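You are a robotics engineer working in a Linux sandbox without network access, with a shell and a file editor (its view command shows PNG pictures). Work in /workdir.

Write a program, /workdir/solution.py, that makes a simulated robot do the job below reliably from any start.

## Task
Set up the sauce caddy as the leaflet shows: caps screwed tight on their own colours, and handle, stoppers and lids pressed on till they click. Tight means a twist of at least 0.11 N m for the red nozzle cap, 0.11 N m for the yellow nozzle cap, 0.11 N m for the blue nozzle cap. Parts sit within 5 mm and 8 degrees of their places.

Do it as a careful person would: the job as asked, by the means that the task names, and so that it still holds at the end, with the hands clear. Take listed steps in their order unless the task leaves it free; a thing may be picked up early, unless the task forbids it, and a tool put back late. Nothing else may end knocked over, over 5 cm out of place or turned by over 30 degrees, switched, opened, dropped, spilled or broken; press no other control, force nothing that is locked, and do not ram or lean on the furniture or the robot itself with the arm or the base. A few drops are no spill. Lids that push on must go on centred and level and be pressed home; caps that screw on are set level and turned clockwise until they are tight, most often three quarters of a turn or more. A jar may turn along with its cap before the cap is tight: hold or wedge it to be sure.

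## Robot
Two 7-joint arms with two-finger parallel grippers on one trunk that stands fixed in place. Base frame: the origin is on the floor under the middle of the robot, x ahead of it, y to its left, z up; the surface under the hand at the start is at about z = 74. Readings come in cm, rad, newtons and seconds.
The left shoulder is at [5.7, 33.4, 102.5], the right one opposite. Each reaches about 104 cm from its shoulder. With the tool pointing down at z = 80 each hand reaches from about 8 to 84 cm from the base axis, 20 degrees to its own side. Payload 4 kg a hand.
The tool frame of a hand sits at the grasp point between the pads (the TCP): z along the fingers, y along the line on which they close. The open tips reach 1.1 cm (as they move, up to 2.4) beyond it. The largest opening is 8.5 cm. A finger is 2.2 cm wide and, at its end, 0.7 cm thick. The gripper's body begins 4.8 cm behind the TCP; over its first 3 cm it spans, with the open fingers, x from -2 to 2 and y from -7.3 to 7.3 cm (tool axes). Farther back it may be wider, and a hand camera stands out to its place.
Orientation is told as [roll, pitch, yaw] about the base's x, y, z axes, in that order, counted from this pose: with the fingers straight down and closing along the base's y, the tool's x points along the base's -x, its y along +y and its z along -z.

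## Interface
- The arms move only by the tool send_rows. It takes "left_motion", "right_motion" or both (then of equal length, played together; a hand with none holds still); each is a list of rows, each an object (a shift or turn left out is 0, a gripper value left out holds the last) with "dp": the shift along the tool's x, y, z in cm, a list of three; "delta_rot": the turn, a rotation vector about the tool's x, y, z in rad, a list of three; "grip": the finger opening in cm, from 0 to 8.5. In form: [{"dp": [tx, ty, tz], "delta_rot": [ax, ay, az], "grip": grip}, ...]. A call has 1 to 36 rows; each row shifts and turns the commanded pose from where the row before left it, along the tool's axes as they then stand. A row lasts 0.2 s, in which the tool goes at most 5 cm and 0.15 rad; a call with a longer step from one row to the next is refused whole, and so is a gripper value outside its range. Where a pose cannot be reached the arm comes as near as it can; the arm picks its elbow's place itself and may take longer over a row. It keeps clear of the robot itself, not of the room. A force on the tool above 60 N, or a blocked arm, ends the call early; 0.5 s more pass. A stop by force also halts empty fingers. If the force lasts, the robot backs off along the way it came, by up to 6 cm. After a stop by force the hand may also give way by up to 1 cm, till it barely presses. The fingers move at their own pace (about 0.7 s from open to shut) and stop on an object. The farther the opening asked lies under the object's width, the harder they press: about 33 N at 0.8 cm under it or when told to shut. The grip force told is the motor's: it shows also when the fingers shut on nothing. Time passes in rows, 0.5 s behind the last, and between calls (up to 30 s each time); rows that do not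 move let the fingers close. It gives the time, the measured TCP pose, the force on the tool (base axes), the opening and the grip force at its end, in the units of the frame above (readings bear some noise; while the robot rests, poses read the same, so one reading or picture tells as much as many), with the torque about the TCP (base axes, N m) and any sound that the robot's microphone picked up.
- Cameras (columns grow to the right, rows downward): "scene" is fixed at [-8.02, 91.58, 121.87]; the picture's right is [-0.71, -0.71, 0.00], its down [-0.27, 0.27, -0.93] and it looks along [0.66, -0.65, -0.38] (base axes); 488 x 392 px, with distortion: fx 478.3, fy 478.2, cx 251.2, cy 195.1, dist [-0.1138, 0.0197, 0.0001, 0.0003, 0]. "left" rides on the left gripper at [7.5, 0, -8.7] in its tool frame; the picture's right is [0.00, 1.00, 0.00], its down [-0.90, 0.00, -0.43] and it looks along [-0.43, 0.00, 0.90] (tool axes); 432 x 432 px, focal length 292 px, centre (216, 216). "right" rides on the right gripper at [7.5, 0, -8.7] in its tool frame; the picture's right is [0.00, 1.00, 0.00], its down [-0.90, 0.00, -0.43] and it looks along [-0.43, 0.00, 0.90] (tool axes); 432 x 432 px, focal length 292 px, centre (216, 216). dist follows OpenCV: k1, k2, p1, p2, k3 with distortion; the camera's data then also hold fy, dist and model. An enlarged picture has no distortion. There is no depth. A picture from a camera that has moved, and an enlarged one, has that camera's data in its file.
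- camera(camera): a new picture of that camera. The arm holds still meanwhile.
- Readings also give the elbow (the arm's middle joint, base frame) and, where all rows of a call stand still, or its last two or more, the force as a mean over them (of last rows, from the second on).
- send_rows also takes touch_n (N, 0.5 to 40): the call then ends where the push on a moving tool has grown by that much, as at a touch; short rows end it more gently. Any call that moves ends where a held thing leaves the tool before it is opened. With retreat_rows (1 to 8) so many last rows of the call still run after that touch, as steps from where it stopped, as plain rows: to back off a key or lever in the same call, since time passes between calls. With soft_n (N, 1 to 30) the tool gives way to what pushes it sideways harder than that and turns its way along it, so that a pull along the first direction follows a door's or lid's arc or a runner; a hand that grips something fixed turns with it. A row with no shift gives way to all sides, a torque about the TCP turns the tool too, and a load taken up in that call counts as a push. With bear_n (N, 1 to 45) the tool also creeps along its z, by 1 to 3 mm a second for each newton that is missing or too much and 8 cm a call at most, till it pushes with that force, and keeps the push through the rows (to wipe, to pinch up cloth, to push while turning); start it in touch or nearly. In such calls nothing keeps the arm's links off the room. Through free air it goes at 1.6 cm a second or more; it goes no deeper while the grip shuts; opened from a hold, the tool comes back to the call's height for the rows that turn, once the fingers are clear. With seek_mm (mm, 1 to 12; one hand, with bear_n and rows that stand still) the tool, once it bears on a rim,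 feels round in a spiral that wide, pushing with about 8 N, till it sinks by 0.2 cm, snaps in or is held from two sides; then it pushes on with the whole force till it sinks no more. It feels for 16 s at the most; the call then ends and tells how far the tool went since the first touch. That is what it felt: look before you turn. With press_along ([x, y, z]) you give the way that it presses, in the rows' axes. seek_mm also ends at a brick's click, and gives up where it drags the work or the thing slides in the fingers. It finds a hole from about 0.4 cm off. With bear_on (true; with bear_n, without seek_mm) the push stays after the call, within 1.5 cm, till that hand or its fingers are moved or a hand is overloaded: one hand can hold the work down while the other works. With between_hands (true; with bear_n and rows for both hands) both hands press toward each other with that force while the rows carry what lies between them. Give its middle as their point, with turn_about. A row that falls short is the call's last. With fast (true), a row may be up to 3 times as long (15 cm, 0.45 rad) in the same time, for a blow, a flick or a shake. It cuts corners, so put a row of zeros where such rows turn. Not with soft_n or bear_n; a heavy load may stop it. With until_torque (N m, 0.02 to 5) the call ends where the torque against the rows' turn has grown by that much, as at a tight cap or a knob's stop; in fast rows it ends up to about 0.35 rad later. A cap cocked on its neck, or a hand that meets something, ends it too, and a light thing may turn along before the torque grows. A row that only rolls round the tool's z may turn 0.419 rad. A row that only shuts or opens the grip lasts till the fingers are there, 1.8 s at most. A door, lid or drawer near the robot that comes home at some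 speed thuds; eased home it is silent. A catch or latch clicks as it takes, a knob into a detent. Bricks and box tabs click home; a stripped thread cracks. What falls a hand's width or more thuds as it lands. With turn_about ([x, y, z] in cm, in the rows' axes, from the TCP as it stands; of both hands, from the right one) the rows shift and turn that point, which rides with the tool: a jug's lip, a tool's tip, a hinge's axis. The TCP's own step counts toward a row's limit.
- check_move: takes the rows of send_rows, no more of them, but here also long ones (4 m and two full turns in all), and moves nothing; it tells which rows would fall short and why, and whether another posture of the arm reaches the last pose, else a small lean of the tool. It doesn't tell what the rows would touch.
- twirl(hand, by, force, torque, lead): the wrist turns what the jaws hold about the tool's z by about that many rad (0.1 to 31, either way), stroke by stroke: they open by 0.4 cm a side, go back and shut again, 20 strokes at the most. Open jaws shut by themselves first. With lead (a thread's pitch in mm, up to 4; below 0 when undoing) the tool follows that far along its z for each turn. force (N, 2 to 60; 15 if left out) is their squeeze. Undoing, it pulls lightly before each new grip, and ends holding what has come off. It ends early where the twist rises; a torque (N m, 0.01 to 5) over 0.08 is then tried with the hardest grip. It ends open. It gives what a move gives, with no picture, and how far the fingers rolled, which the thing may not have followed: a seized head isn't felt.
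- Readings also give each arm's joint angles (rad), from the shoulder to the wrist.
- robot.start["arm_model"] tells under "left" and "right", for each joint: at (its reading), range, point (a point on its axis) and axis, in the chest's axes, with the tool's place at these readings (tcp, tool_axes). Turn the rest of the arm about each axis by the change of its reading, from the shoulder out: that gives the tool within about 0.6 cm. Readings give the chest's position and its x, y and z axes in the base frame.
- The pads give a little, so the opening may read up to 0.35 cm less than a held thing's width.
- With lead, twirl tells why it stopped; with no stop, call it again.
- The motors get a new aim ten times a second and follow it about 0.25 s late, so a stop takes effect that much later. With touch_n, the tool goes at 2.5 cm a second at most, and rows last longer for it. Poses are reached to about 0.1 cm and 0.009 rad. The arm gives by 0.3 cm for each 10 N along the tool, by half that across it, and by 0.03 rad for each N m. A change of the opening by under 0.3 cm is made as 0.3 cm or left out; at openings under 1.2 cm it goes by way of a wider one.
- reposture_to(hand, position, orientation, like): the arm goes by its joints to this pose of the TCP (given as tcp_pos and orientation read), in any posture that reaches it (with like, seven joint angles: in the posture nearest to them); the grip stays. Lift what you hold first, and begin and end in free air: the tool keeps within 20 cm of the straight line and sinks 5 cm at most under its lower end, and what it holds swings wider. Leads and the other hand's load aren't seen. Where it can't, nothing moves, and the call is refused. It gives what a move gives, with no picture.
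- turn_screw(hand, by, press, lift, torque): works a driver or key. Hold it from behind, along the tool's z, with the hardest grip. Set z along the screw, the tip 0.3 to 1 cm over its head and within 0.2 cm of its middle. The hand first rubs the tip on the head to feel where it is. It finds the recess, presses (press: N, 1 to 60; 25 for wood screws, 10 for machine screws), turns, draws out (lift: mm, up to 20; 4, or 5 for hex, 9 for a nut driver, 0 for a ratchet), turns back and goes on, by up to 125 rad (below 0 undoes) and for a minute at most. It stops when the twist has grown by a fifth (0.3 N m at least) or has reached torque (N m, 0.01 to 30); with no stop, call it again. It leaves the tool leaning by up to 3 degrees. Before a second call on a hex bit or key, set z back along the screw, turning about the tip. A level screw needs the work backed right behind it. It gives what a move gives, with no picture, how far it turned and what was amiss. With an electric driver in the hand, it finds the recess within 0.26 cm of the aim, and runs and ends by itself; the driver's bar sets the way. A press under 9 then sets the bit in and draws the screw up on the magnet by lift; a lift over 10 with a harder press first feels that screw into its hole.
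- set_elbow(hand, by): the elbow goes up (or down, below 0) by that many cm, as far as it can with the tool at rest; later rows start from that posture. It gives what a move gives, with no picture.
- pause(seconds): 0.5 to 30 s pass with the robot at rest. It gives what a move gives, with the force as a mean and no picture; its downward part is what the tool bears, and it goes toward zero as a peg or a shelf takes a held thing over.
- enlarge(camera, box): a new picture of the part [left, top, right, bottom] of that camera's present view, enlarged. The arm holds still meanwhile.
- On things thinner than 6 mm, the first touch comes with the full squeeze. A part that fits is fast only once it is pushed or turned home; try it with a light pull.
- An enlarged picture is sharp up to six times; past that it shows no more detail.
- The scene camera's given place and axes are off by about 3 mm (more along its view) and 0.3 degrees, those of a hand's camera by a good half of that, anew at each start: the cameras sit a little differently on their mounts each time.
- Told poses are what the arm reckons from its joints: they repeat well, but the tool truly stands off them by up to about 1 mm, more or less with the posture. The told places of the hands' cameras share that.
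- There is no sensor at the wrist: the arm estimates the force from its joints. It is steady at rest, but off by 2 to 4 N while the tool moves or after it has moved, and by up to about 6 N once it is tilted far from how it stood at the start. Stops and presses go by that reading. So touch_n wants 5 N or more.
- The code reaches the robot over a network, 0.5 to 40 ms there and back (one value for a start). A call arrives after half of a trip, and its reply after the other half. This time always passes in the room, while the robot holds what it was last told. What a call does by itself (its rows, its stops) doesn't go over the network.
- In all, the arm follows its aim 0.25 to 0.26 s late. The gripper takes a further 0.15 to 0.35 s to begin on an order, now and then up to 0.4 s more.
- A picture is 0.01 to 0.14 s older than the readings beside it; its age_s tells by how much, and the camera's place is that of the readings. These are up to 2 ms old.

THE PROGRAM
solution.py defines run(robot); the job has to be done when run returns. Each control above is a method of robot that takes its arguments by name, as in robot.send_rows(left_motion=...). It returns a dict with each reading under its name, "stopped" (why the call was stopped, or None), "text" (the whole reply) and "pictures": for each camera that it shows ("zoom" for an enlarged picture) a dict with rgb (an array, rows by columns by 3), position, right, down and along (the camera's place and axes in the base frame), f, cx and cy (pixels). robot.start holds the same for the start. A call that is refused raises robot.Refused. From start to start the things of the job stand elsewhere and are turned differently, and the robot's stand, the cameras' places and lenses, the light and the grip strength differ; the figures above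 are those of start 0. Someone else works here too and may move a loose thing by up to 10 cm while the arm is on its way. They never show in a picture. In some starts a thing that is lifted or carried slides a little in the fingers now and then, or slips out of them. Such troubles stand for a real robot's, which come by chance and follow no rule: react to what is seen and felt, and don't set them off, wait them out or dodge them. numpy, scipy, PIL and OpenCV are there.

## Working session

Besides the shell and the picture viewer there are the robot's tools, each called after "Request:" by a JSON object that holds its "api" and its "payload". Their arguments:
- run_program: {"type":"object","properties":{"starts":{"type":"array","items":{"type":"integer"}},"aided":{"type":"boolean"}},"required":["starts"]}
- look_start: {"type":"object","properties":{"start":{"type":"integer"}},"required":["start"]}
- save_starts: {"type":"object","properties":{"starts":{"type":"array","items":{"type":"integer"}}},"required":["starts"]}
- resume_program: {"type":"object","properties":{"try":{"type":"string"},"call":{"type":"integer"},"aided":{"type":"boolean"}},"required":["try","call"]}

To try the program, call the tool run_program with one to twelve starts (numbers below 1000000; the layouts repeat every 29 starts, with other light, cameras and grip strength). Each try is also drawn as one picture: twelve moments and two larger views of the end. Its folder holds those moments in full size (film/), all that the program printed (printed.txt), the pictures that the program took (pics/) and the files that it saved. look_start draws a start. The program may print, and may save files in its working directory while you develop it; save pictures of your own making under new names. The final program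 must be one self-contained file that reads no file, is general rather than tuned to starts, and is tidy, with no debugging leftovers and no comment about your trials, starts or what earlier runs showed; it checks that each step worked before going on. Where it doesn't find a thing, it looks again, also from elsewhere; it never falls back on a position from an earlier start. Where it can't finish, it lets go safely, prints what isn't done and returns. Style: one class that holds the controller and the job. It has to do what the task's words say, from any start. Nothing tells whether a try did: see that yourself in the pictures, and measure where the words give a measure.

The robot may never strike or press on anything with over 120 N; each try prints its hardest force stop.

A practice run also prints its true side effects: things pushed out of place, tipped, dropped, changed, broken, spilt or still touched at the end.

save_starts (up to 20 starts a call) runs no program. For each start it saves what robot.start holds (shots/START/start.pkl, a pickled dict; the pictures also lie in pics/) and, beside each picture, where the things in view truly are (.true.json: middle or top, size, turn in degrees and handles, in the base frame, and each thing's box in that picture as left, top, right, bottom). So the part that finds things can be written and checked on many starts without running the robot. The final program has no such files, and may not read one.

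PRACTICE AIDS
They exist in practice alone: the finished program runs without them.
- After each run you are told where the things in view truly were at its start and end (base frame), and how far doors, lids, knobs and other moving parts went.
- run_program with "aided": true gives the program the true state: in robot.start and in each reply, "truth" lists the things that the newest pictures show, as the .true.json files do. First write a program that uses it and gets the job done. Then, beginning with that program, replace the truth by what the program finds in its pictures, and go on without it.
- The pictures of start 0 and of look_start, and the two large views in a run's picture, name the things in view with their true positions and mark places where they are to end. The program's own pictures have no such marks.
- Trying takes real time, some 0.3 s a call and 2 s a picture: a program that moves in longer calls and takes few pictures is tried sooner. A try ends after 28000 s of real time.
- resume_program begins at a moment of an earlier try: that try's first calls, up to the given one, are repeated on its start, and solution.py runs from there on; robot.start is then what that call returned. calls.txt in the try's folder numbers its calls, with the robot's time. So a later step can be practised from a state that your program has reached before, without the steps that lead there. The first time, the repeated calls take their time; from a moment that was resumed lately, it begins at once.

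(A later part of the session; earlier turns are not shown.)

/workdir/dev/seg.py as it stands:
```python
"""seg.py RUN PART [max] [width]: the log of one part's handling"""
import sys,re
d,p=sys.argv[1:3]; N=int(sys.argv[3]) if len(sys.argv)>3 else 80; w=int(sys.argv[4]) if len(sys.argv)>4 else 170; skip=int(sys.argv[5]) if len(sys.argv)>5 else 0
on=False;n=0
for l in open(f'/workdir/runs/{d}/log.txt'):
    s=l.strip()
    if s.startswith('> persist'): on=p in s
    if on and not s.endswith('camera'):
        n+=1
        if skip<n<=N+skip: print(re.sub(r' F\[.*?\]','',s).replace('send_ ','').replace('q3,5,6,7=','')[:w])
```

Request:
{"api": "run_program", "payload": {"starts": [257,286,253,282,254,259,270,246,268,262,258,256], "aided": true}}

```text
start 257: the program ran to its end; ended at 1633 s after 1013 calls; force stops 0; side effects: none; picture: runs/035_start257/film.png
truly, at the start (base frame, cm): short orange divider middle [70.3, -23.0, 76.8], turned -93.0 degrees; short orange divider middle [69.6, -38.0, 76.8], turned -93.0 degrees; chilli sauce bottle middle [84.7, 30.7, 76.4], turned -94.0 degrees; peanut sauce bottle middle [51.0, 37.6, 80.7], turned -44.0 degrees; sweet soy sauce bottle middle [73.0, 18.2, 80.7], turned -136.0 degrees; green topping jar middle [59.2, -17.7, 78.2], turned 163.0 degrees; pink topping jar middle [59.9, -29.4, 78.2], turned 96.0 degrees; steel pepper shaker middle [55.7, -37.5, 79.2], turned -114.0 degrees; black carrying handle middle [64.5, -30.2, 81.0], turned -93.0 degrees; red nozzle cap middle [59.4, 40.0, 76.6], turned 12.0 degrees; red tip stopper middle [70.6, -2.2, 75.8], turned 143.0 degrees; yellow nozzle cap middle [46.6, -2.0, 76.9], turned 61.0 degrees; yellow tip stopper middle [70.3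, 27.7, 75.8], turned 78.0 degrees; blue nozzle cap middle [42.0, 6.4, 76.5], turned -159.0 degrees; blue tip stopper middle [43.6, 24.1, 75.0], turned 59.0 degrees; green jar lid middle [43.2, -34.3, 75.6], turned -25.0 degrees
truly, at the end (base frame, cm): chilli sauce bottle middle [64.3, 2.5, 81.1], turned 127.0 degrees; peanut sauce bottle middle [64.1, -3.5, 81.1], turned -141.0 degrees; green topping jar middle [58.4, 2.9, 78.6], turned -152.0 degrees; steel pepper shaker middle [57.9, -3.3, 79.6], turned -130.0 degrees; black carrying handle middle [61.0, -3.4, 81.4], turned 87.0 degrees; red nozzle cap middle [64.3, 2.5, 88.0], turned -30.0 degrees; red tip stopper middle [64.3, 2.5, 89.7], turned 56.0 degrees; yellow nozzle cap middle [64.1, -3.5, 88.0], turned 139.0 degrees; yellow tip stopper middle [64.1, -3.5, 89.7], turned -64.0 degrees; blue tip stopper middle [64.0, -9.6, 89.7], turned -9.0 degrees; green jar lid middle [58.4, 2.9, 81.7], turned 47.0 degrees; pink jar lid middle [57.6, -9.4, 81.7], turned -173.0 degrees; chicken dumpling pack middle [44.0, -69.2, 76.0], turned -90.0 degrees; prawn dumpling pack middle [54.0, -69.7, 76.0], turned -90.0 degrees
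Setback: the pink jar slipped out of the hand.
The caddy is set up.
real 2328 s, robot 1633 s, calls 1013

start 286: the program ran to its end; ended at 1495 s after 941 calls; force stops 0; side effects: none; picture: runs/035_start286/film.png
truly, at the start (base frame, cm): short orange divider middle [70.3, -23.0, 76.8], turned -93.0 degrees; short orange divider middle [69.6, -38.0, 76.8], turned -93.0 degrees; chilli sauce bottle middle [84.7, 30.7, 76.4], turned -94.0 degrees; peanut sauce bottle middle [51.0, 37.6, 80.7], turned -44.0 degrees; sweet soy sauce bottle middle [73.0, 18.2, 80.7], turned -136.0 degrees; green topping jar middle [59.2, -17.7, 78.2], turned 163.0 degrees; pink topping jar middle [59.9, -29.4, 78.2], turned 96.0 degrees; steel pepper shaker middle [55.7, -37.5, 79.2], turned -114.0 degrees; black carrying handle middle [64.5, -30.2, 81.0], turned -93.0 degrees; red nozzle cap middle [59.4, 40.0, 76.6], turned 12.0 degrees; red tip stopper middle [70.6, -2.2, 75.8], turned 143.0 degrees; yellow nozzle cap middle [46.6, -2.0, 76.9], turned 61.0 degrees; yellow tip stopper middle [70.3, 27.7, 75.8], turned 78.0 degrees; blue nozzle cap middle [42.0, 6.4, 76.5], turned -159.0 degrees; blue tip stopper middle [43.6, 24.1, 75.0], turned 59.0 degrees; green jar lid middle [43.2, -34.3, 75.6], turned -25.0 degrees
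truly, at the end (base frame, cm): short orange divider middle [60.6, -6.4, 77.2], turned -2.0 degrees; short orange divider middle [60.8, -0.4, 77.2], turned -2.0 degrees; chilli sauce bottle middle [63.9, 2.4, 81.1], turned 128.0 degrees; peanut sauce bottle middle [63.8, -3.6, 81.1], turned -138.0 degrees; sweet soy sauce bottle middle [63.5, -9.6, 81.1], turned 135.0 degrees; green topping jar middle [57.8, 2.8, 78.6], turned -158.0 degrees; pink topping jar middle [57.5, -9.3, 78.6], turned -150.0 degrees; steel pepper shaker middle [57.6, -3.3, 79.6], turned -137.0 degrees; black carrying handle middle [60.7, -3.4, 81.4], turned 88.0 degrees; red nozzle cap middle [63.9, 2.4, 88.0], turned -29.0 degrees; red tip stopper middle [63.9, 2.4, 89.7], turned 123.0 degrees; yellow nozzle cap middle [63.8, -3.6, 88.0], turned 10.0 degrees; yellow tip stopper middle [63.8, -3.6, 89.7], turned 177.0 degrees; blue nozzle cap middle [63.5, -9.6, 88.0], turned 34.0 degrees; blue tip stopper middle [63.5, -9.6, 89.7], turned -31.0 degrees; green jar lid middle [57.8, 2.8, 81.7], turned 45.0 degrees
The caddy is set up.
real 2179 s, robot 1495 s, calls 941

start 253: the program ran to its end; ended at 1353 s after 886 calls; force stops 0; side effects: none; picture: runs/035_start253/film.png
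truly, at the start (base frame, cm): short orange divider middle [80.2, -10.3, 76.8], turned -76.0 degrees; short orange divider middle [83.8, -24.9, 76.8], turned -76.0 degrees; chilli sauce bottle middle [49.7, 39.9, 80.7], turned -176.0 degrees; peanut sauce bottle middle [69.3, 41.7, 80.7], turned 92.0 degrees; sweet soy sauce bottle middle [65.2, 29.6, 80.7], turned 133.0 degrees; green topping jar middle [58.3, -19.8, 78.2], turned 34.0 degrees; pink topping jar middle [71.4, -28.0, 78.2], turned -73.0 degrees; steel pepper shaker middle [70.0, -35.8, 79.2], turned 33.0 degrees; black carrying handle middle [76.6, -18.9, 81.0], turned -76.0 degrees; red nozzle cap middle [42.8, 23.9, 76.9], turned -98.0 degrees; red tip stopper middle [74.3, 16.8, 75.8], turned 66.0 degrees; yellow nozzle cap middle [54.5, 19.3, 76.9], turned -53.0 degrees; yellow tip stopper middle [44.2, 11.7, 75.0], turned -102.0 degrees; blue nozzle cap middle [41.9, 38.2, 76.9], turned 108.0 degrees; blue tip stopper middle [57.5, 46.6, 75.8], turned -136.0 degrees; green jar lid middle [61.9, -38.4, 75.6], turned 169.0 degrees
truly, at the end (base frame, cm): short orange divider middle [66.3, 2.5, 77.2], turned 14.0 degrees; short orange divider middle [64.8, 8.3, 77.2], turned -166.0 degrees; chilli sauce bottle middle [67.1, 11.9, 81.1], turned 154.0 degrees; peanut sauce bottle middle [68.6, 6.1, 81.1], turned 16.0 degrees; sweet soy sauce bottle middle [69.8, 0.3, 81.1], turned 138.0 degrees; green topping jar middle [61.3, 10.7, 78.6], turned -79.0 degrees; pink topping jar middle [64.4, -1.3, 78.6], turned 73.0 degrees; steel pepper shaker middle [62.6, 4.7, 79.6], turned 38.0 degrees; black carrying handle middle [65.5, 5.4, 81.4], turned 104.0 degrees; red nozzle cap middle [67.1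, 11.9, 88.0], turned -26.0 degrees; red tip stopper middle [67.1, 11.9, 89.7], turned 60.0 degrees; yellow nozzle cap middle [68.6, 6.1, 88.0], turned 64.0 degrees; yellow tip stopper middle [68.6, 6.1, 89.7], turned 7.0 degrees; blue nozzle cap middle [69.8, 0.3, 88.0], turned -60.0 degrees; blue tip stopper middle [69.8, 0.3, 89.7], turned 59.0 degrees; green jar lid middle [61.3, 10.7, 81.7], turned -176.0 degrees
The caddy is set up.
real 1967 s, robot 1353 s, calls 886

start 282: the program ran to its end; ended at 1837 s after 1189 calls; force stops 0; side effects: caddy pink jar on the floor; picture: runs/035_start282/film.png
truly, at the start (base frame, cm): short orange divider middle [80.2, -10.3, 76.8], turned -76.0 degrees; short orange divider middle [83.8, -24.9, 76.8], turned -76.0 degrees; chilli sauce bottle middle [49.7, 39.9, 80.7], turned -176.0 degrees; peanut sauce bottle middle [69.3, 41.7, 80.7], turned 92.0 degrees; sweet soy sauce bottle middle [65.2, 29.6, 80.7], turned 133.0 degrees; green topping jar middle [58.3, -19.8, 78.2], turned 34.0 degrees; pink topping jar middle [71.4, -28.0, 78.2], turned -73.0 degrees; steel pepper shaker middle [70.0, -35.8, 79.2], turned 33.0 degrees; black carrying handle middle [76.6, -18.9, 81.0], turned -76.0 degrees; red nozzle cap middle [42.8, 23.9, 76.9], turned -98.0 degrees; red tip stopper middle [74.3, 16.8, 75.8], turned 66.0 degrees; yellow nozzle cap middle [54.5, 19.3, 76.9], turned -53.0 degrees; yellow tip stopper middle [44.2, 11.7, 75.0], turned -102.0 degrees; blue nozzle cap middle [41.9, 38.2, 76.9], turned 108.0 degrees; blue tip stopper middle [57.5, 46.6, 75.8], turned -136.0 degrees; green jar lid middle [61.9, -38.4, 75.6], turned 169.0 degrees
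truly, at the end (base frame, cm): chilli sauce bottle middle [68.9, 12.6, 81.1], turned 143.0 degrees; peanut sauce bottle middle [69.6, 6.6, 81.1], turned 64.0 degrees; sweet soy sauce bottle middle [70.2, 0.7, 81.1], turned -160.0 degrees; green topping jar middle [62.7, 12.1, 78.6], turned 82.0 degrees; steel pepper shaker middle [63.5, 6.0, 79.6], turned 34.0 degrees; black carrying handle middle [66.5, 6.3, 81.4], turned 97.0 degrees; red nozzle cap middle [68.9, 12.6, 88.0], turned 108.0 degrees; red tip stopper middle [68.9, 12.6, 89.7], turned -114.0 degrees; yellow nozzle cap middle [69.6, 6.6, 88.0], turned -77.0 degrees; yellow tip stopper middle [69.6, 6.6, 89.7], turned 101.0 degrees; blue nozzle cap middle [70.2, 0.7, 88.0], turned 13.0 degrees; blue tip stopper middle [70.2, 0.7, 89.7], turned 82.0 degrees; green jar lid middle [61.9, -38.4, 75.6], turned 169.0 degrees; pink jar lid middle [53.0, -1.4, 75.6], turned -67.0 degrees; delivery label middle [94.2, -54.2, 81.5], turned -76.0 degrees; prawn dumpling pack middle [78.1, -59.8, 76.0], turned -73.0 degrees
Setback: the right divider does not go into its place.
Setback: the fingers missed the yellow cap.
Setback: the pink jar slipped out of the hand.
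Setback: the pink jar is nowhere to be seen.
Setback: the pink jar is nowhere to be seen.
Setback: the pink jar is nowhere to be seen.
real 2495 s, robot 1837 s, calls 1189

start 254: the program ran to its end; ended at 1399 s after 911 calls; force stops 0; side effects: none; picture: runs/035_start254/film.png
truly, at the start (base frame, cm): short orange divider middle [63.6, -23.6, 76.8], turned -96.0 degrees; short orange divider middle [62.0, -38.5, 76.8], turned -96.0 degrees; chilli sauce bottle middle [79.9, 20.1, 76.4], turned 83.0 degrees; peanut sauce bottle middle [70.0, 33.8, 80.7], turned 141.0 degrees; sweet soy sauce bottle middle [43.7, 6.6, 80.7], turned 174.0 degrees; green topping jar middle [40.5, -25.5, 78.2], turned 179.0 degrees; pink topping jar middle [52.5, -29.1, 78.2], turned -75.0 degrees; steel pepper shaker middle [52.1, -44.2, 79.2], turned 85.0 degrees; black carrying handle middle [57.3, -30.5, 81.0], turned -96.0 degrees; red nozzle cap middle [48.9, 27.7, 76.9], turned 164.0 degrees; red tip stopper middle [67.4, 1.5, 75.8], turned -3.0 degrees; yellow nozzle cap middle [65.1, 8.4, 76.9], turned 172.0 degrees; yellow tip stopper middle [41.9, 26.0, 75.8], turned 29.0 degrees; blue nozzle cap middle [55.8, 37.7, 76.9], turned 179.0 degrees; blue tip stopper middle [41.4, 22.2, 75.8], turned -91.0 degrees; green jar lid middle [36.6, -37.1, 75.6], turned 31.0 degrees
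truly, at the end (base frame, cm): short orange divider middle [55.0, -6.6, 77.2], turned 174.0 degrees; short orange divider middle [55.7, -0.6, 77.2], turned -6.0 degrees; chilli sauce bottle middle [59.1, 1.9, 81.1], turned -72.0 degrees; peanut sauce bottle middle [58.5, -4.0, 81.1], turned 139.0 degrees; sweet soy sauce bottle middle [57.6, -10.0, 81.1], turned -34.0 degrees; green topping jar middle [52.9, 2.9, 78.6], turned -133.0 degrees; pink topping jar middle [51.8, -9.3, 78.6], turned -160.0 degrees; steel pepper shaker middle [52.3, -3.3, 79.6], turned 58.0 degrees; black carrying handle middle [55.3, -3.6, 81.4], turned 84.0 degrees; red nozzle cap middle [59.1, 1.9, 88.0], turned -148.0 degrees; red tip stopper middle [59.1, 1.9, 89.7], turned 31.0 degrees; yellow nozzle cap middle [58.5, -4.0, 88.0], turned 169.0 degrees; yellow tip stopper middle [58.5, -4.0, 89.7], turned 18.0 degrees; blue nozzle cap middle [57.6, -10.0, 88.0], turned 33.0 degrees; blue tip stopper middle [57.6, -10.0, 89.7], turned -159.0 degrees; green jar lid middle [52.9, 2.9, 81.7], turned 168.0 degrees
The caddy is set up.
real 2081 s, robot 1399 s, calls 911

start 259: the program ran to its end; ended at 1316 s after 863 calls; force stops 0; side effects: none; picture: runs/035_start259/film.png
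truly, at the start (base frame, cm): short orange divider middle [63.9, -20.2, 76.8], turned -91.0 degrees; short orange divider middle [63.7, -35.2, 76.8], turned -91.0 degrees; chilli sauce bottle middle [38.4, 48.8, 76.3], turned 4.0 degrees; peanut sauce bottle middle [60.8, 28.3, 80.7], turned 78.0 degrees; sweet soy sauce bottle middle [54.6, 14.7, 80.7], turned 128.0 degrees; green topping jar middle [50.5, -14.5, 78.2], turned 6.0 degrees; pink topping jar middle [52.6, -28.5, 78.2], turned -52.0 degrees; steel pepper shaker middle [42.9, -34.1, 79.2], turned -27.0 degrees; black carrying handle middle [58.3, -27.6, 81.0], turned -91.0 degrees; red nozzle cap middle [37.6, 28.2, 76.9], turned 1.0 degrees; red tip stopper middle [41.6, 2.4, 75.8], turned -5.0 degrees; yellow nozzle cap middle [46.6, 20.7, 76.9], turned 51.0 degrees; yellow tip stopper middle [47.3, 27.6, 75.8], turned 19.0 degrees; blue nozzle cap middle [35.9, 40.8, 76.5], turned -28.0 degrees; blue tip stopper middle [48.5, 33.5, 75.8], turned -71.0 degrees; green jar lid middle [37.1, -6.2, 75.6], turned 129.0 degrees
truly, at the end (base frame, cm): short orange divider middle [53.9, -4.1, 77.2], turned 179.0 degrees; short orange divider middle [54.0, 1.8, 77.2], turned -1.0 degrees; chilli sauce bottle middle [57.0, 4.8, 81.1], turned 69.0 degrees; peanut sauce bottle middle [57.1, -1.2, 81.1], turned -75.0 degrees; sweet soy sauce bottle middle [56.8, -7.2, 81.1], turned -94.0 degrees; green topping jar middle [51.0, 5.1, 78.6], turned 119.0 degrees; pink topping jar middle [50.9, -7.0, 78.6], turned 61.0 degrees; steel pepper shaker middle [50.8, -1.0, 79.6], turned -160.0 degrees; black carrying handle middle [54.0, -1.1, 81.4], turned 89.0 degrees; yellow tip stopper middle [57.1, -1.2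, 89.7], turned 105.0 degrees; blue nozzle cap middle [56.8, -7.2, 88.0], turned 26.0 degrees; blue tip stopper middle [56.8, -7.2, 89.7], turned -124.0 degrees; green jar lid middle [51.0, 5.1, 81.7], turned 175.0 degrees; pink jar lid middle [50.9, -7.0, 81.7], turned -61.0 degrees; chicken dumpling pack middle [39.2, -67.3, 76.0], turned -88.0 degrees; prawn dumpling pack middle [49.2, -67.5, 76.0], turned -88.0 degrees
The caddy is set up.
real 2027 s, robot 1316 s, calls 863

start 270: the program ran to its end; ended at 1428 s after 927 calls; force stops 0; side effects: none; picture: runs/035_start270/film.png
truly, at the start (base frame, cm): short orange divider middle [71.3, -27.2, 76.8], turned -86.0 degrees; short orange divider middle [72.3, -42.1, 76.8], turned -86.0 degrees; chilli sauce bottle middle [63.4, 17.2, 80.7], turned 153.0 degrees; peanut sauce bottle middle [42.9, 21.8, 80.7], turned -28.0 degrees; sweet soy sauce bottle middle [51.0, 4.5, 80.7], turned -171.0 degrees; green topping jar middle [53.6, -29.2, 78.2], turned 19.0 degrees; pink topping jar middle [45.5, -45.4, 78.2], turned -171.0 degrees; steel pepper shaker middle [60.3, -48.5, 79.2], turned -178.0 degrees; black carrying handle middle [66.3, -35.0, 81.0], turned -86.0 degrees; red nozzle cap middle [42.6, 14.0, 76.9], turned -166.0 degrees; red tip stopper middle [71.2, -1.5, 75.8], turned -47.0 degrees; yellow nozzle cap middle [44.2, -10.4, 76.9], turned 69.0 degrees; yellow tip stopper middle [43.8, 27.6, 75.8], turned 4.0 degrees; blue nozzle cap middle [42.9, 6.3, 76.9], turned 76.0 degrees; blue tip stopper middle [59.9, 34.7, 74.8], turned -176.0 degrees; green jar lid middle [44.4, -37.3, 75.6], turned 165.0 degrees
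truly, at the end (base frame, cm): short orange divider middle [60.1, -11.8, 77.2], turned 3.0 degrees; short orange divider middle [59.7, -5.8, 77.2], turned 3.0 degrees; chilli sauce bottle middle [62.5, -2.6, 81.1], turned 40.0 degrees; peanut sauce bottle middle [63.0, -8.7, 81.1], turned -81.0 degrees; sweet soy sauce bottle middle [63.3, -14.6, 81.1], turned -166.0 degrees; green topping jar middle [56.5, -2.8, 78.6], turned 24.0 degrees; pink topping jar middle [57.4, -15.1, 78.6], turned -46.0 degrees; steel pepper shaker middle [56.9, -9.0, 79.6], turned -66.0 degrees; black carrying handle middle [59.9, -8.8, 81.4], turned -87.0 degrees; red nozzle cap middle [62.5, -2.6, 88.0], turned 76.0 degrees; red tip stopper middle [62.5, -2.6, 89.7], turned 121.0 degrees; yellow nozzle cap middle [63.0, -8.7, 88.0], turned 147.0 degrees; yellow tip stopper middle [63.0, -8.7, 89.7], turned -135.0 degrees; blue nozzle cap middle [63.3, -14.6, 88.0], turned 19.0 degrees; blue tip stopper middle [63.3, -14.6, 89.7], turned 90.0 degrees; green jar lid middle [56.5, -2.8, 81.7], turned -115.0 degrees
Setback: the fingers missed the blue cap.
The caddy is set up.
real 2054 s, robot 1428 s, calls 927

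start 246: the program ran to its end; ended at 1365 s after 885 calls; force stops 0; side effects: none; picture: runs/035_start246/film.png
truly, at the start (base frame, cm): short orange divider middle [81.8, -16.8, 76.8], turned -81.0 degrees; short orange divider middle [84.0, -31.7, 76.8], turned -81.0 degrees; chilli sauce bottle middle [54.7, 23.0, 80.7], turned -168.0 degrees; peanut sauce bottle middle [66.9, 40.0, 80.7], turned 107.0 degrees; sweet soy sauce bottle middle [70.5, 14.7, 80.7], turned -118.0 degrees; green topping jar middle [65.7, -17.6, 78.2], turned 102.0 degrees; pink topping jar middle [67.9, -38.6, 78.2], turned -82.0 degrees; steel pepper shaker middle [54.1, -15.2, 79.2], turned -161.0 degrees; black carrying handle middle [77.5, -25.1, 81.0], turned -81.0 degrees; red nozzle cap middle [51.0, 9.3, 76.9], turned 153.0 degrees; red tip stopper middle [63.5, -12.2, 75.8], turned -180.0 degrees; yellow nozzle cap middle [59.5, 16.2, 76.9], turned 149.0 degrees; yellow tip stopper middle [47.5, 38.9, 75.8], turned 68.0 degrees; blue nozzle cap middle [77.6, 36.2, 76.6], turned 103.0 degrees; blue tip stopper middle [61.9, 34.3, 75.8], turned -134.0 degrees; green jar lid middle [58.9, -34.0, 75.6], turned -68.0 degrees
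truly, at the end (base frame, cm): short orange divider middle [69.2, -2.6, 77.2], turned -171.0 degrees; short orange divider middle [68.3, 3.3, 77.2], turned -171.0 degrees; chilli sauce bottle middle [70.8, 6.5, 81.1], turned 1.0 degrees; peanut sauce bottle middle [71.8, 0.7, 81.1], turned -98.0 degrees; sweet soy sauce bottle middle [72.7, -5.2, 81.1], turned 25.0 degrees; green topping jar middle [65.0, 5.9, 78.6], turned 120.0 degrees; pink topping jar middle [66.7, -6.1, 78.6], turned 59.0 degrees; steel pepper shaker middle [65.7, -0.1, 79.6], turned 74.0 degrees; black carrying handle middle [68.7, 0.3, 81.4], turned 99.0 degrees; red nozzle cap middle [70.8, 6.5, 88.0], turned 141.0 degrees; red tip stopper middle [70.8, 6.5, 89.7], turned -44.0 degrees; yellow nozzle cap middle [71.8, 0.7, 88.0], turned -141.0 degrees; yellow tip stopper middle [71.8, 0.7, 89.7], turned -167.0 degrees; blue nozzle cap middle [72.7, -5.2, 88.0], turned -37.0 degrees; blue tip stopper middle [72.7, -5.2, 89.7], turned -54.0 degrees; green jar lid middle [65.0, 5.9, 81.7], turned -49.0 degrees
The caddy is set up.
real 2045 s, robot 1365 s, calls 885

start 268: the program ran to its end; ended at 1417 s after 913 calls; force stops 0; side effects: none; picture: runs/035_start268/film.png
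truly, at the start (base frame, cm): short orange divider middle [56.8, -19.0, 76.8], turned -86.0 degrees; short orange divider middle [57.8, -33.9, 76.8], turned -86.0 degrees; chilli sauce bottle middle [33.1, 38.6, 80.7], turned 174.0 degrees; peanut sauce bottle middle [26.2, 27.5, 80.7], turned 41.0 degrees; sweet soy sauce bottle middle [47.6, 17.7, 80.7], turned -15.0 degrees; green topping jar middle [44.4, -19.5, 78.2], turned -143.0 degrees; pink topping jar middle [37.3, -47.8, 76.4], turned 8.0 degrees; steel pepper shaker middle [43.9, -42.5, 79.2], turned 161.0 degrees; black carrying handle middle [51.8, -26.8, 81.0], turned -86.0 degrees; red nozzle cap middle [58.0, 28.5, 76.6], turned 176.0 degrees; red tip stopper middle [53.4, 23.3, 75.8], turned 26.0 degrees; yellow nozzle cap middle [54.5, 6.7, 76.9], turned 99.0 degrees; yellow tip stopper middle [35.3, 27.2, 75.8], turned 76.0 degrees; blue nozzle cap middle [26.5, 0.3, 76.7], turned 57.0 degrees; green jar lid middle [28.4, -26.1, 75.4], turned 24.0 degrees; pink jar lid middle [31.3, -9.4, 75.6], turned 65.0 degrees
truly, at the end (base frame, cm): short orange divider middle [45.4, -3.6, 77.2], turned -177.0 degrees; short orange divider middle [45.0, 2.4, 77.2], turned 4.0 degrees; chilli sauce bottle middle [47.8, 5.5, 81.1], turned 34.0 degrees; peanut sauce bottle middle [48.4, -0.3, 81.1], turned 89.0 degrees; sweet soy sauce bottle middle [48.6, -6.5, 81.1], turned -97.0 degrees; green topping jar middle [41.8, 5.4, 78.6], turned -39.0 degrees; pink topping jar middle [42.6, -7.2, 78.6], turned -18.0 degrees; steel pepper shaker middle [42.1, -0.8, 79.6], turned -34.0 degrees; black carrying handle middle [45.2, -0.7, 81.4], turned 94.0 degrees; red nozzle cap middle [47.8, 5.5, 88.0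], turned 174.0 degrees; red tip stopper middle [47.8, 5.5, 89.7], turned 148.0 degrees; yellow nozzle cap middle [48.4, -0.3, 88.0], turned -153.0 degrees; yellow tip stopper middle [48.4, -0.3, 89.7], turned 166.0 degrees; blue nozzle cap middle [48.6, -6.5, 88.0], turned 171.0 degrees; blue tip stopper middle [48.6, -6.5, 89.7], turned -67.0 degrees; green jar lid middle [41.8, 5.4, 81.7], turned 140.0 degrees
The caddy is set up.
real 2091 s, robot 1417 s, calls 913

start 262: the program ran to its end; ended at 1409 s after 942 calls; force stops 0; side effects: none; picture: runs/035_start262/film.png
truly, at the start (base frame, cm): short orange divider middle [68.8, -0.3, 76.8], turned -76.0 degrees; short orange divider middle [72.5, -14.8, 76.8], turned -76.0 degrees; chilli sauce bottle middle [43.9, 46.5, 80.7], turned -135.0 degrees; peanut sauce bottle middle [53.8, 42.9, 80.7], turned -167.0 degrees; sweet soy sauce bottle middle [63.5, 23.1, 80.7], turned -165.0 degrees; green topping jar middle [37.5, 19.0, 78.2], turned -117.0 degrees; pink topping jar middle [42.0, -3.8, 78.2], turned -67.0 degrees; steel pepper shaker middle [60.8, -33.5, 76.2], turned -166.0 degrees; black carrying handle middle [65.3, -8.9, 81.0], turned -76.0 degrees; red nozzle cap middle [46.2, 56.5, 76.9], turned 158.0 degrees; red tip stopper middle [64.3, 15.4, 75.8], turned -22.0 degrees; yellow nozzle cap middle [56.3, 34.8, 76.9], turned -141.0 degrees; yellow tip stopper middle [57.6, 60.4, 74.8], turned 162.0 degrees; blue nozzle cap middle [30.7, 31.3, 76.6], turned -37.0 degrees; blue tip stopper middle [59.3, 53.8, 74.8], turned -76.0 degrees; green jar lid middle [46.6, -18.8, 75.6], turned -152.0 degrees
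truly, at the end (base frame, cm): short orange divider middle [54.9, 12.6, 77.2], turned 14.0 degrees; short orange divider middle [53.4, 18.5, 77.2], turned 14.0 degrees; chilli sauce bottle middle [55.6, 22.0, 81.1], turned -138.0 degrees; peanut sauce bottle middle [57.1, 16.2, 81.1], turned 148.0 degrees; sweet soy sauce bottle middle [58.5, 10.4, 81.1], turned -33.0 degrees; green topping jar middle [49.7, 20.9, 78.6], turned 86.0 degrees; pink topping jar middle [52.6, 9.0, 78.6], turned -3.0 degrees; steel pepper shaker middle [51.2, 14.8, 79.6], turned 176.0 degrees; black carrying handle middle [54.2, 15.5, 81.4], turned -76.0 degrees; red nozzle cap middle [55.6, 22.0, 88.0], turned -117.0 degrees; red tip stopper middle [55.6, 22.0, 89.7], turned -39.0 degrees; yellow nozzle cap middle [57.1, 16.2, 88.0], turned 4.0 degrees; yellow tip stopper middle [57.1, 16.2, 89.7], turned 150.0 degrees; blue nozzle cap middle [58.5, 10.4, 88.0], turned 168.0 degrees; blue tip stopper middle [58.5, 10.4, 89.7], turned -60.0 degrees; green jar lid middle [49.7, 20.9, 81.7], turned 65.0 degrees
The caddy is set up.
real 2056 s, robot 1409 s, calls 942

start 258: the program ran to its end; ended at 1480 s after 978 calls; force stops 0; side effects: none; picture: runs/035_start258/film.png
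truly, at the start (base frame, cm): short orange divider middle [68.0, -30.5, 76.8], turned -96.0 degrees; short orange divider middle [66.4, -45.4, 76.8], turned -96.0 degrees; chilli sauce bottle middle [44.3, 6.3, 80.7], turned -87.0 degrees; peanut sauce bottle middle [67.6, 28.3, 80.7], turned -17.0 degrees; sweet soy sauce bottle middle [71.0, 6.1, 80.7], turned -124.0 degrees; green topping jar middle [48.2, -6.4, 78.2], turned 17.0 degrees; pink topping jar middle [60.4, -51.2, 78.2], turned 52.0 degrees; steel pepper shaker middle [52.5, -45.2, 79.2], turned -134.0 degrees; black carrying handle middle [61.7, -37.4, 81.0], turned -96.0 degrees; red nozzle cap middle [49.9, 29.7, 76.9], turned -84.0 degrees; red tip stopper middle [69.3, -18.8, 75.8], turned -68.0 degrees; yellow nozzle cap middle [45.2, -19.6, 76.9], turned 91.0 degrees; yellow tip stopper middle [68.5, 14.4, 75.8], turned 141.0 degrees; blue nozzle cap middle [58.5, 28.7, 76.9], turned 76.0 degrees; blue tip stopper middle [77.3, 20.8, 75.0], turned 57.0 degrees; green jar lid middle [39.0, -34.5, 75.5], turned -20.0 degrees
truly, at the end (base frame, cm): short orange divider middle [59.4, -13.2, 77.2], turned 174.0 degrees; short orange divider middle [60.0, -7.3, 77.2], turned -6.0 degrees; chilli sauce bottle middle [63.3, -4.6, 81.1], turned -104.0 degrees; peanut sauce bottle middle [62.9, -10.6, 81.1], turned -72.0 degrees; sweet soy sauce bottle middle [62.0, -16.6, 81.1], turned -12.0 degrees; green topping jar middle [57.3, -3.8, 78.6], turned 77.0 degrees; pink topping jar middle [56.2, -16.0, 78.6], turned -163.0 degrees; steel pepper shaker middle [56.7, -10.1, 79.6], turned -37.0 degrees; black carrying handle middle [59.7, -10.3, 81.4], turned 84.0 degrees; red nozzle cap middle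 [63.3, -4.6, 88.0], turned 162.0 degrees; red tip stopper middle [63.3, -4.6, 89.7], turned -76.0 degrees; yellow nozzle cap middle [62.9, -10.6, 88.0], turned -41.0 degrees; yellow tip stopper middle [62.9, -10.6, 89.7], turned 110.0 degrees; blue nozzle cap middle [62.0, -16.6, 88.0], turned -96.0 degrees; blue tip stopper middle [62.0, -16.6, 89.7], turned -9.0 degrees; green jar lid middle [57.3, -3.8, 81.7], turned 124.0 degrees
Setback: the right divider slipped out of the hand.
The caddy is set up.
real 2106 s, robot 1480 s, calls 978

start 256: the program ran to its end; ended at 1401 s after 913 calls; force stops 0; side effects: none; picture: runs/035_start256/film.png
truly, at the start (base frame, cm): short orange divider middle [55.1, -20.6, 76.8], turned -87.0 degrees; short orange divider middle [55.9, -35.6, 76.8], turned -87.0 degrees; chilli sauce bottle middle [64.9, 38.1, 76.3], turned -83.0 degrees; peanut sauce bottle middle [38.8, 28.1, 80.7], turned 5.0 degrees; sweet soy sauce bottle middle [48.9, 14.2, 80.7], turned 23.0 degrees; green topping jar middle [36.9, -17.3, 78.2], turned 152.0 degrees; pink topping jar middle [37.5, -36.3, 78.2], turned -87.0 degrees; steel pepper shaker middle [50.3, -43.4, 79.2], turned 85.0 degrees; black carrying handle middle [50.0, -28.4, 81.0], turned -87.0 degrees; red nozzle cap middle [27.6, 21.0, 76.9], turned 11.0 degrees; red tip stopper middle [36.0, 16.4, 75.8], turned 92.0 degrees; yellow nozzle cap middle [27.8, 5.4, 76.9], turned 88.0 degrees; yellow tip stopper middle [31.1, 34.8, 75.8], turned -90.0 degrees; blue nozzle cap middle [26.1, 37.6, 76.9], turned 14.0 degrees; blue tip stopper middle [55.0, 23.4, 75.8], turned 20.0 degrees; green jar lid middle [35.2, -45.7, 75.4], turned 74.0 degrees
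truly, at the end (base frame, cm): short orange divider middle [44.0, -5.1, 77.2], turned -177.0 degrees; short orange divider middle [43.7, 0.9, 77.2], turned 3.0 degrees; chilli sauce bottle middle [46.6, 4.1, 81.1], turned 60.0 degrees; peanut sauce bottle middle [46.8, -1.9, 81.1], turned 68.0 degrees; sweet soy sauce bottle middle [47.2, -7.9, 81.1], turned -81.0 degrees; green topping jar middle [40.4, 3.8, 78.6], turned -156.0 degrees; pink topping jar middle [41.2, -8.3, 78.6], turned -166.0 degrees; steel pepper shaker middle [40.8, -2.2, 79.6], turned 71.0 degrees; black carrying handle middle [43.9, -2.1, 81.4], turned 93.0 degrees; red nozzle cap middle [46.6, 4.1, 88.0], turned -23.0 degrees; red tip stopper middle [46.6, 4.1, 89.7], turned 99.0 degrees; yellow nozzle cap middle [46.8, -1.9, 88.0], turned -1.0 degrees; yellow tip stopper middle [46.8, -1.9, 89.7], turned -90.0 degrees; blue nozzle cap middle [47.2, -7.9, 88.0], turned -142.0 degrees; blue tip stopper middle [47.2, -7.9, 89.7], turned -129.0 degrees; green jar lid middle [40.4, 3.8, 81.7], turned 169.0 degrees
The caddy is set up.
real 2068 s, robot 1401 s, calls 913
```

```bash
cd /workdir; grep -n "slipped" runs/035_start282/log.txt runs/035_start257/log.txt runs/035_start258/log.txt | head; python3 dev/seg.py 035_start282 "pink jar" 30 210
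```

```text
runs/035_start282/log.txt:1005:    ! place RuntimeError('the pink jar slipped out of the hand')
runs/035_start282/log.txt:1006:  ! bring RuntimeError('the pink jar slipped out of the hand')
runs/035_start257/log.txt:956:    ! place RuntimeError('the pink jar slipped out of the hand')
runs/035_start257/log.txt:957:  ! bring RuntimeError('the pink jar slipped out of the hand')
runs/035_start258/log.txt:102:    ! place RuntimeError('the right divider slipped out of the hand')
runs/035_start258/log.txt:103:  ! bring RuntimeError('the right divider slipped out of the hand')
> persist pink jar @2058s
> bring pink jar @2058s
= next_move {hand=right width=4.36 opening=6.06 tilt=0.17 tool=[71.39 -27.61 82.87|t10 y94] local=[-1.08 0.00 8.01|t10 y0] cost=2.43 goal=[64.15 0.10 75.24|t0 y7]} 3.7s
> pick pink jar {hand=right width=4.36 opening=6.06 tilt=0.17 tool=[71.39 -27.61 82.87|t10 y94] local=[-1.08 0.00 8.01|t10 y0] cost=2.43 goal=[64.15 0.10 75.24|t0 y7]} @2062s
#878 r n1  t1350 [60.04 13.88 90.97|t19 y-34] w6.05 e118 [-0.7, 1.0, 1.6, 1.6]
#880 r n36  t1358 [70.73 -24.04 94.44|t10 y107] w6.05 e126 [-0.3, 0.4, 1.5, -1.6]
#882 r n4  t1359 [71.36 -26.30 90.59|t10 y94] w6.05 e125 [-0.3, 0.4, 1.5, -1.8]
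= refit pink jar True m0.57 [71.42 -27.86 74.80|t0 y-146] err 0.02,0.14,0.00 t0/0
#885 r n10 {'touch_n': 10} t1363 [71.42 -27.55 82.85|t10 y94] w6.05 e123 [-0.3, 0.4, 1.3, -1.8]
#886 r n1  t1365 [71.43 -27.59 82.94|t10 y94] w4.29 e123 [-0.3, 0.4, 1.3, -1.8]
#888 r n4 {'touch_n': 14} t1366 [71.38 -27.54 85.28|t10 y94] w4.29 e124 [-0.3, 0.4, 1.3, -1.8]
= pick True 24.1s
> place right None @2086s
#890 r n30  t1371 [66.64 -10.02 100.62|t5 y179] w2.85 e129 [-0.6, 0.5, 1.6, -0.6] heard: thud stopped in row 20 (right hand): the held thing left the tool; the commanded pose is now
! place RuntimeError('the pink jar slipped out of the hand')
! bring RuntimeError('the pink jar slipped out of the hand')
> recover 0 @2093s
> relocate pink jar False @2093s
#891 r n1  t1373 [66.64 -10.04 100.65|t5 y179] w8.51 e129 [-0.6, 0.5, 1.6, -0.6] heard: thud, thud
#893 r n27  t1379 [62.77 -8.34 104.93|t0 y-23] w8.51 e128 [-1.0, 0.8, 1.8, 2.1]
#894 set_e r n0 {'by': np.float64(3.67137696085352)} t1381 [62.80 -8.38 104.95|t0 y-23] w8.51 e131 [-0.4, 0.3, 1.7, 2.2]
#897 r n23  t1386 [66.59 -5.94 105.01|t3 y-143] w8.51 e126 [-0.1, 0.1, 1.8, 0.2]
#900 r n3  t1388 [70.20 -8.59 104.96|t7 y-143] w8.51 e126 [-0.1, 0.1, 1.7, 0.3]
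= refit tray True m0.70 [66.53 6.38 74.84|t0 y7]
> identify pink jar (view,view,view) @2111s
= seek pink jar None NONE 0.1s
= identify False 0.1s
#903 r n18  t1392 [29.91 -53.87 108.12|t0 y-92] w8.51 e145 [0.1, 0.0, 1.4, 2.3]
#904 repos r n0  t1397 [29.98 -53.97 107.98|t0 y-92] w8.51 e144 [-1.4, 0.2, 1.4, 2.0]
#905 l n1  t1398 [30.01 53.94 107.97|t0 y92] w8.51 e144 [-1.4, 0.2, 1.4, 2.0]
```

```bash
cd /workdir; python3 dev/seg.py 035_start257 "pink jar" 24 210; grep -h -B3 "held thing left" runs/0{18,24,25,26,30,35}_start*/log.txt | grep -c "held thing left"
```

```text
> persist pink jar @1969s
> bring pink jar @1969s
= next_move {hand=right width=4.36 opening=6.06 tilt=0.17 tool=[59.86 -29.09 82.87|t10 y101] local=[-1.08 0.00 8.01|t10 y0] cost=2.76 goal=[57.57 -9.11 75.23|t0 y-3]} 3.5s
> pick pink jar {hand=right width=4.36 opening=6.06 tilt=0.17 tool=[59.86 -29.09 82.87|t10 y101] local=[-1.08 0.00 8.01|t10 y0] cost=2.76 goal=[57.57 -9.11 75.23|t0 y-3]} @1973s
#834 r n1  t1342 [57.04 3.99 91.20|t9 y-43] w6.08 e129 [-0.4, 0.5, 1.3, 1.5]
#836 r n35  t1349 [59.63 -27.84 90.91|t10 y101] w6.08 e135 [0.5, -0.1, 1.1, -1.4]
= refit pink jar True m0.55 [59.85 -29.24 74.80|t0 y-149] err -0.05,0.16,0.00 t0/0
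#839 r n11 {'touch_n': 10} t1353 [59.83 -28.94 82.79|t10 y101] w6.08 e132 [0.5, -0.2, 0.9, -1.4]
#840 r n2  t1354 [59.82 -28.93 82.88|t10 y102] w6.08 e132 [0.5, -0.2, 0.9, -1.4]
#841 r n1  t1356 [59.83 -28.93 82.89|t10 y102] w4.29 e132 [0.5, -0.2, 0.9, -1.4]
#843 r n4 {'touch_n': 14} t1357 [59.80 -28.98 85.46|t10 y101] w4.29 e133 [0.5, -0.2, 1.0, -1.4]
= pick True 16.4s
> place right None @1989s
#845 r n26  t1363 [57.31 -9.30 96.86|t10 y-143] w4.24 e138 [-0.1, 0.0, 1.0, 0.2]
= refit_load pink jar True m0.88 [57.40 -9.22 88.27|t2 y-33] err -0.11,0.04,-0.03 t2/1 [-1.35 0.01 8.49|t12 y-110]
= refit tray True m0.78 [60.89 -3.34 74.83|t0 y-3]
#848 r n11 {'touch_n': 8} t1366 [57.22 -9.38 92.81|t12 y-142] w2.96 e138 [-0.1, 0.0, 0.9, 0.2] stopped in row 6 (right hand): the held thing left the tool; the commanded pose is now the measured
! place RuntimeError('the pink jar slipped out of the hand')
! bring RuntimeError('the pink jar slipped out of the hand')
> recover 0 @2000s
#849 r n1  t1367 [57.21 -9.38 92.82|t12 y-142] w3.6 e138 [-0.1, 0.0, 0.9, 0.2]
#851 r n6  t1369 [56.25 -10.12 98.71|t12 y-142] w3.6 e140 [-0.1, -0.0, 1.0, 0.2]
> relocate pink jar False @2003s
#852 r n1  t1370 [56.25 -10.12 98.71|t12 y-142] w8.51 e140 [-0.1, -0.0, 1.0, 0.2]
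24
```

```bash
cd /workdir; cat > dev/slips.py <<'EOF'
import glob,re,sys
for f in sorted(glob.glob('/workdir/runs/*/log.txt')):
    if f.split('/')[3][:3]<(sys.argv[1] if len(sys.argv)>1 else '000'): continue
    L=open(f).read().split('\n'); last=None
    for i,l in enumerate(L):
        m=re.search(r'> pick (.*?) \{hand=(\w+) width=(\S+).*?tilt=(\S+).*?local=(\[.*?\])',l)
        if m: last=(i,m)
        if 'held thing left' in l and last:
            j,m=last
            seg=L[j:i+1]; lift=[k for k,x in enumerate(seg) if "'touch_n': 14" in x]
            t=lambda x:int(re.search(r' t(\d+) \[',x).group(1))
            loads=[re.findall(r'\[.*?\]',x)[-1] for x in seg if '= refit_load' in x]
            z=re.search(r' t\d+ \[\S+ \S+ ([\d.]+)',l).group(1)
            z0=re.search(r' t\d+ \[\S+ \S+ ([\d.]+)',seg[lift[0]]).group(1) if lift else 0
            print(f.split('/')[3],m.group(1),'w',m.group(3),'tilt',m.group(4),m.group(5),'dt',t(l)-t(seg[lift[0]]) if lift else None,'dz %.0f'%(float(z)-float(z0)),loads)
EOF
python3 dev/slips.py; sed -n '/^def grasp(/,/^def squeezed/p' dev/kin.py; grep -n "def jar_shape" -A10 dev/core.py; grep -n "def tip_reach" -A5 dev/core.py dev/kin.py
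```

```text
016_start0 soy bottle w 3.78 tilt 0 [-0.00 0.00 13.51|t0 y0] dt None dz 93 []
016_start7 right divider w 0.40 tilt 0 [-0.00 -0.00 4.54|t0 y90] dt None dz 82 []
018_start14 left divider w 0.40 tilt 0.17 [-0.60 -0.00 5.92|t10 y90] dt 0 dz 0 []
018_start14 soy bottle w 2.92 tilt 0.35 [-3.96 0.00 12.73|t20 y0] dt 0 dz 0 []
018_start14 red stopper w 1.65 tilt 0.17 [-0.18 0.00 2.91|t10 y0] dt 1 dz 13 []
018_start7 left divider w 0.40 tilt 0 [-0.00 -0.00 5.79|t0 y90] dt 2 dz 15 []
018_start9 peanut bottle w 3.78 tilt 0 [-0.00 0.00 13.51|t0 y0] dt 0 dz 0 []
019_start4 handle w 4 tilt 1.57 [7.45 -2.00 1.97|t90 y-90] dt 0 dz 0 []
022_start29 handle w 0.60 tilt 0.00 [-0.00 -0.00 12.94|t0 y90] dt 0 dz 0 []
022_start34 left divider w 3.62 tilt 2.12 [5.70 -1.71 2.44|t58 y-90] dt None dz 77 []
023_start58 left divider w 0.40 tilt 0.00 [-0.00 -0.00 4.54|t0 y90] dt 1 dz 8 []
023_start61 soy bottle w 3.78 tilt 0.00 [-0.00 0.00 13.33|t0 y0] dt 0 dz 0 []
023_start61 green lid w 5.04 tilt 0.17 [0.17 0.00 2.57|t10 y0] dt 2 dz 10 []
024_start105 soy bottle w 2.92 tilt 0.00 [-0.00 0.00 13.08|t0 y0] dt 0 dz 0 []
024_start93 chilli bottle w 4.96 tilt 1.80 [4.28 0.00 -0.08|t77 y0] dt 3 dz 16 []
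024_start93 yellow stopper w 1.65 tilt 0.35 [0.43 0.00 3.01|t20 y0] dt 2 dz 15 []
025_start116 green lid w 5.04 tilt 0.17 [0.17 0.00 2.57|t10 y0] dt 3 dz 16 []
025_start118 left divider w 3.62 tilt 1.02 [-5.70 -1.71 0.35|t58 y-90] dt None dz 77 []
025_start118 left divider w 0.40 tilt 3.14 [0.00 -0.00 0.54|t0 y-90] dt 0 dz 0 []
025_start126 left divider w 0.40 tilt 0.00 [-0.00 -0.00 4.54|t0 y90] dt 4 dz 15 []
025_start131 chilli bottle w 2.92 tilt 0.00 [-0.00 0.00 13.08|t0 y0] dt 0 dz 0 []
026_start147 pink lid w 5.04 tilt 0.17 [0.17 0.00 2.57|t10 y0] dt None dz 106 ['[0.05 -0.00 1.04|t0 y-21]']
026_start153 shaker w 4.56 tilt 0.17 [1.18 0.00 8.47|t10 y0] dt 2 dz 15 []
026_start153 pink jar w 4.36 tilt 0.17 [-1.08 0.00 8.01|t10 y0] dt 0 dz 0 []
026_start154 shaker w 4.56 tilt 0.00 [-0.00 0.00 8.39|t0 y0] dt 2 dz 15 []
026_start154 pink lid w 5.04 tilt 1.05 [1.30 0.00 2.36|t60 y0] dt None dz 106 ['[-0.09 0.00 1.35|t2 y-150]']
026_start154 pink lid w 5.04 tilt 1.05 [1.30 0.00 2.36|t60 y0] dt 1 dz 13 []
030_start25 chilli bottle w 4.96 tilt 2.34 [2.35 -0.00 -1.36|t46 y180] dt 12 dz 26 []
030_start25 shaker w 4.56 tilt 0.00 [-0.00 0.00 8.39|t0 y0] dt 2 dz 14 []
035_start257 pink jar w 4.36 tilt 0.17 [-1.08 0.00 8.01|t10 y0] dt 9 dz 7 ['[-1.35 0.01 8.49|t12 y-110]']
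035_start258 right divider w 0.40 tilt 0.00 [-0.00 -0.00 4.54|t0 y90] dt 1 dz 3 []
035_start282 pink jar w 4.36 tilt 0.17 [-1.08 0.00 8.01|t10 y0] dt 5 dz 15 []
def grasp(part, hold, tilt):
    """The tool's pose in the part's frame. A positive tilt lifts the camera."""
    width, low, bite = hold
    past = bite * abs(np.sin(tilt))
    if is_round(part) and abs(tilt) > 0.6:
        past = min(past, width / 2 - 0.2 - 1.1 * abs(np.cos(tilt)))
    tips = pose((-np.sign(tilt) * past, 0, low + 1.1 * abs(np.sin(tilt))), turn(Y * tilt) * (-1, 1, -1))
    return upright((0, 0, 0), 0 if is_round(part) else np.pi / 2) @ backed(tips, tip_reach(width))


def grasps(part, holds):
    """The part's grasps in which only the pads touch it, each with its width, its tilt and a cost."""
    for tilt, (rank, hold), flip in product(TILTS if is_round(part) else TILTS[:9], enumerate(holds), (0, 1)):
        tool, balls = grasp(part, hold, tilt), gripper(round(hold[0] + 0.6, 1)).balls
        tool = turned_over(part) @ tool if flip else tool
        if abs(tilt) * flip < 1 and (distance(part.shape, inverse(tool), balls[:, :3]) - balls[:, 3]).min() > 0.05:
            yield Record(tool=tool, width=hold[0], tilt=np.pi - tilt_of(tool), cost=0.3 * rank + 0.7 * (tilt != 0),
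                         lever=abs(hold[1] + 1.1 - part.shape.middle[2]) * is_round(part))
    for (y, z, width), skew, way in product(part.edge_holds, (0, 0.15, -0.15, 0.35, -0.35, 0.55, -0.55), (1, -1)):
        half, cos, sin = part.shape.corners[:, 0].max(), np.cos(skew), abs(np.sin(skew))
        middle, span = pose((0, y, z), turn(Y * skew) @ np.c_[way * Y, way * Z, X]), width * cos + 2 * half * sin
        yield Record(tool=backed(middle, tip_reach(span) - width / 2 * sin - half * cos + 0.3), width=span,
                     tilt=np.pi / 2 + skew, cost=1 + sin, lever=0)


def by_edges(part, width):
    return not is_round(part) and width > 1


def is_shallow(part, local):
    """Whether the tips take only the very top of a plate that has this pose in the tool's frame. It may hang askew."""
    return not is_round(part) and apply(inverse(local), Z * tip_reach(0))[2] > part.shape.corners[:, 2].max() - 0.9


def spins(round_=True):
    """The turns about its own z that leave a round or a flat part the same."""
    count = 36 if round_ else 2
    return [upright((0, 0, 0), i * 2 * np.pi / count) for i in range(count)]


def spun_like(part, T, model):
    """The one of the part's equal poses at T that is turned most like the model."""
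    local = inverse(T) @ model
    yaw = np.arctan2(local[1, 0] - local[0, 1], local[0, 0] + local[1, 1])
    return T @ upright((0, 0, 0), yaw if is_round(part) else np.round(yaw / np.pi) * np.pi)


def squeezed(part, T):
254:def jar_shape(colour):
255-    return lathe([(0, 0, colour), (2.25, 0, colour), (2.44, 0.22, colour), (2.44, 3.6, "white"), (2.44, 5.2, colour),
256-                  (2.4, 5.45, colour), (2.18, 5.6, colour), (2.18, 6.62, colour), (2.05, 6.8, colour),
257-                  (0, 6.8, "")], [6])
258-
259-
260-def lid_shape(colour):
261-    return lathe([(r, z, colour) for r, z in [(0, 0), (2.52, 0), (2.52, 1.46), (1.5, 1.56), (0, 1.6)]])
262-
263-
264-def tray_shape(w=6.04, l=9.04, h=4.4, wall=0.25):
dev/core.py:290:def tip_reach(opening):
dev/core.py-291-    """How far the finger tips stand beyond the TCP."""
dev/core.py-292-    return np.sqrt(5.75 ** 2 - (opening / 2 - 0.57) ** 2) - 3.3
dev/core.py-293-
dev/core.py-294-
dev/core.py-295-@lru_cache(None)
```

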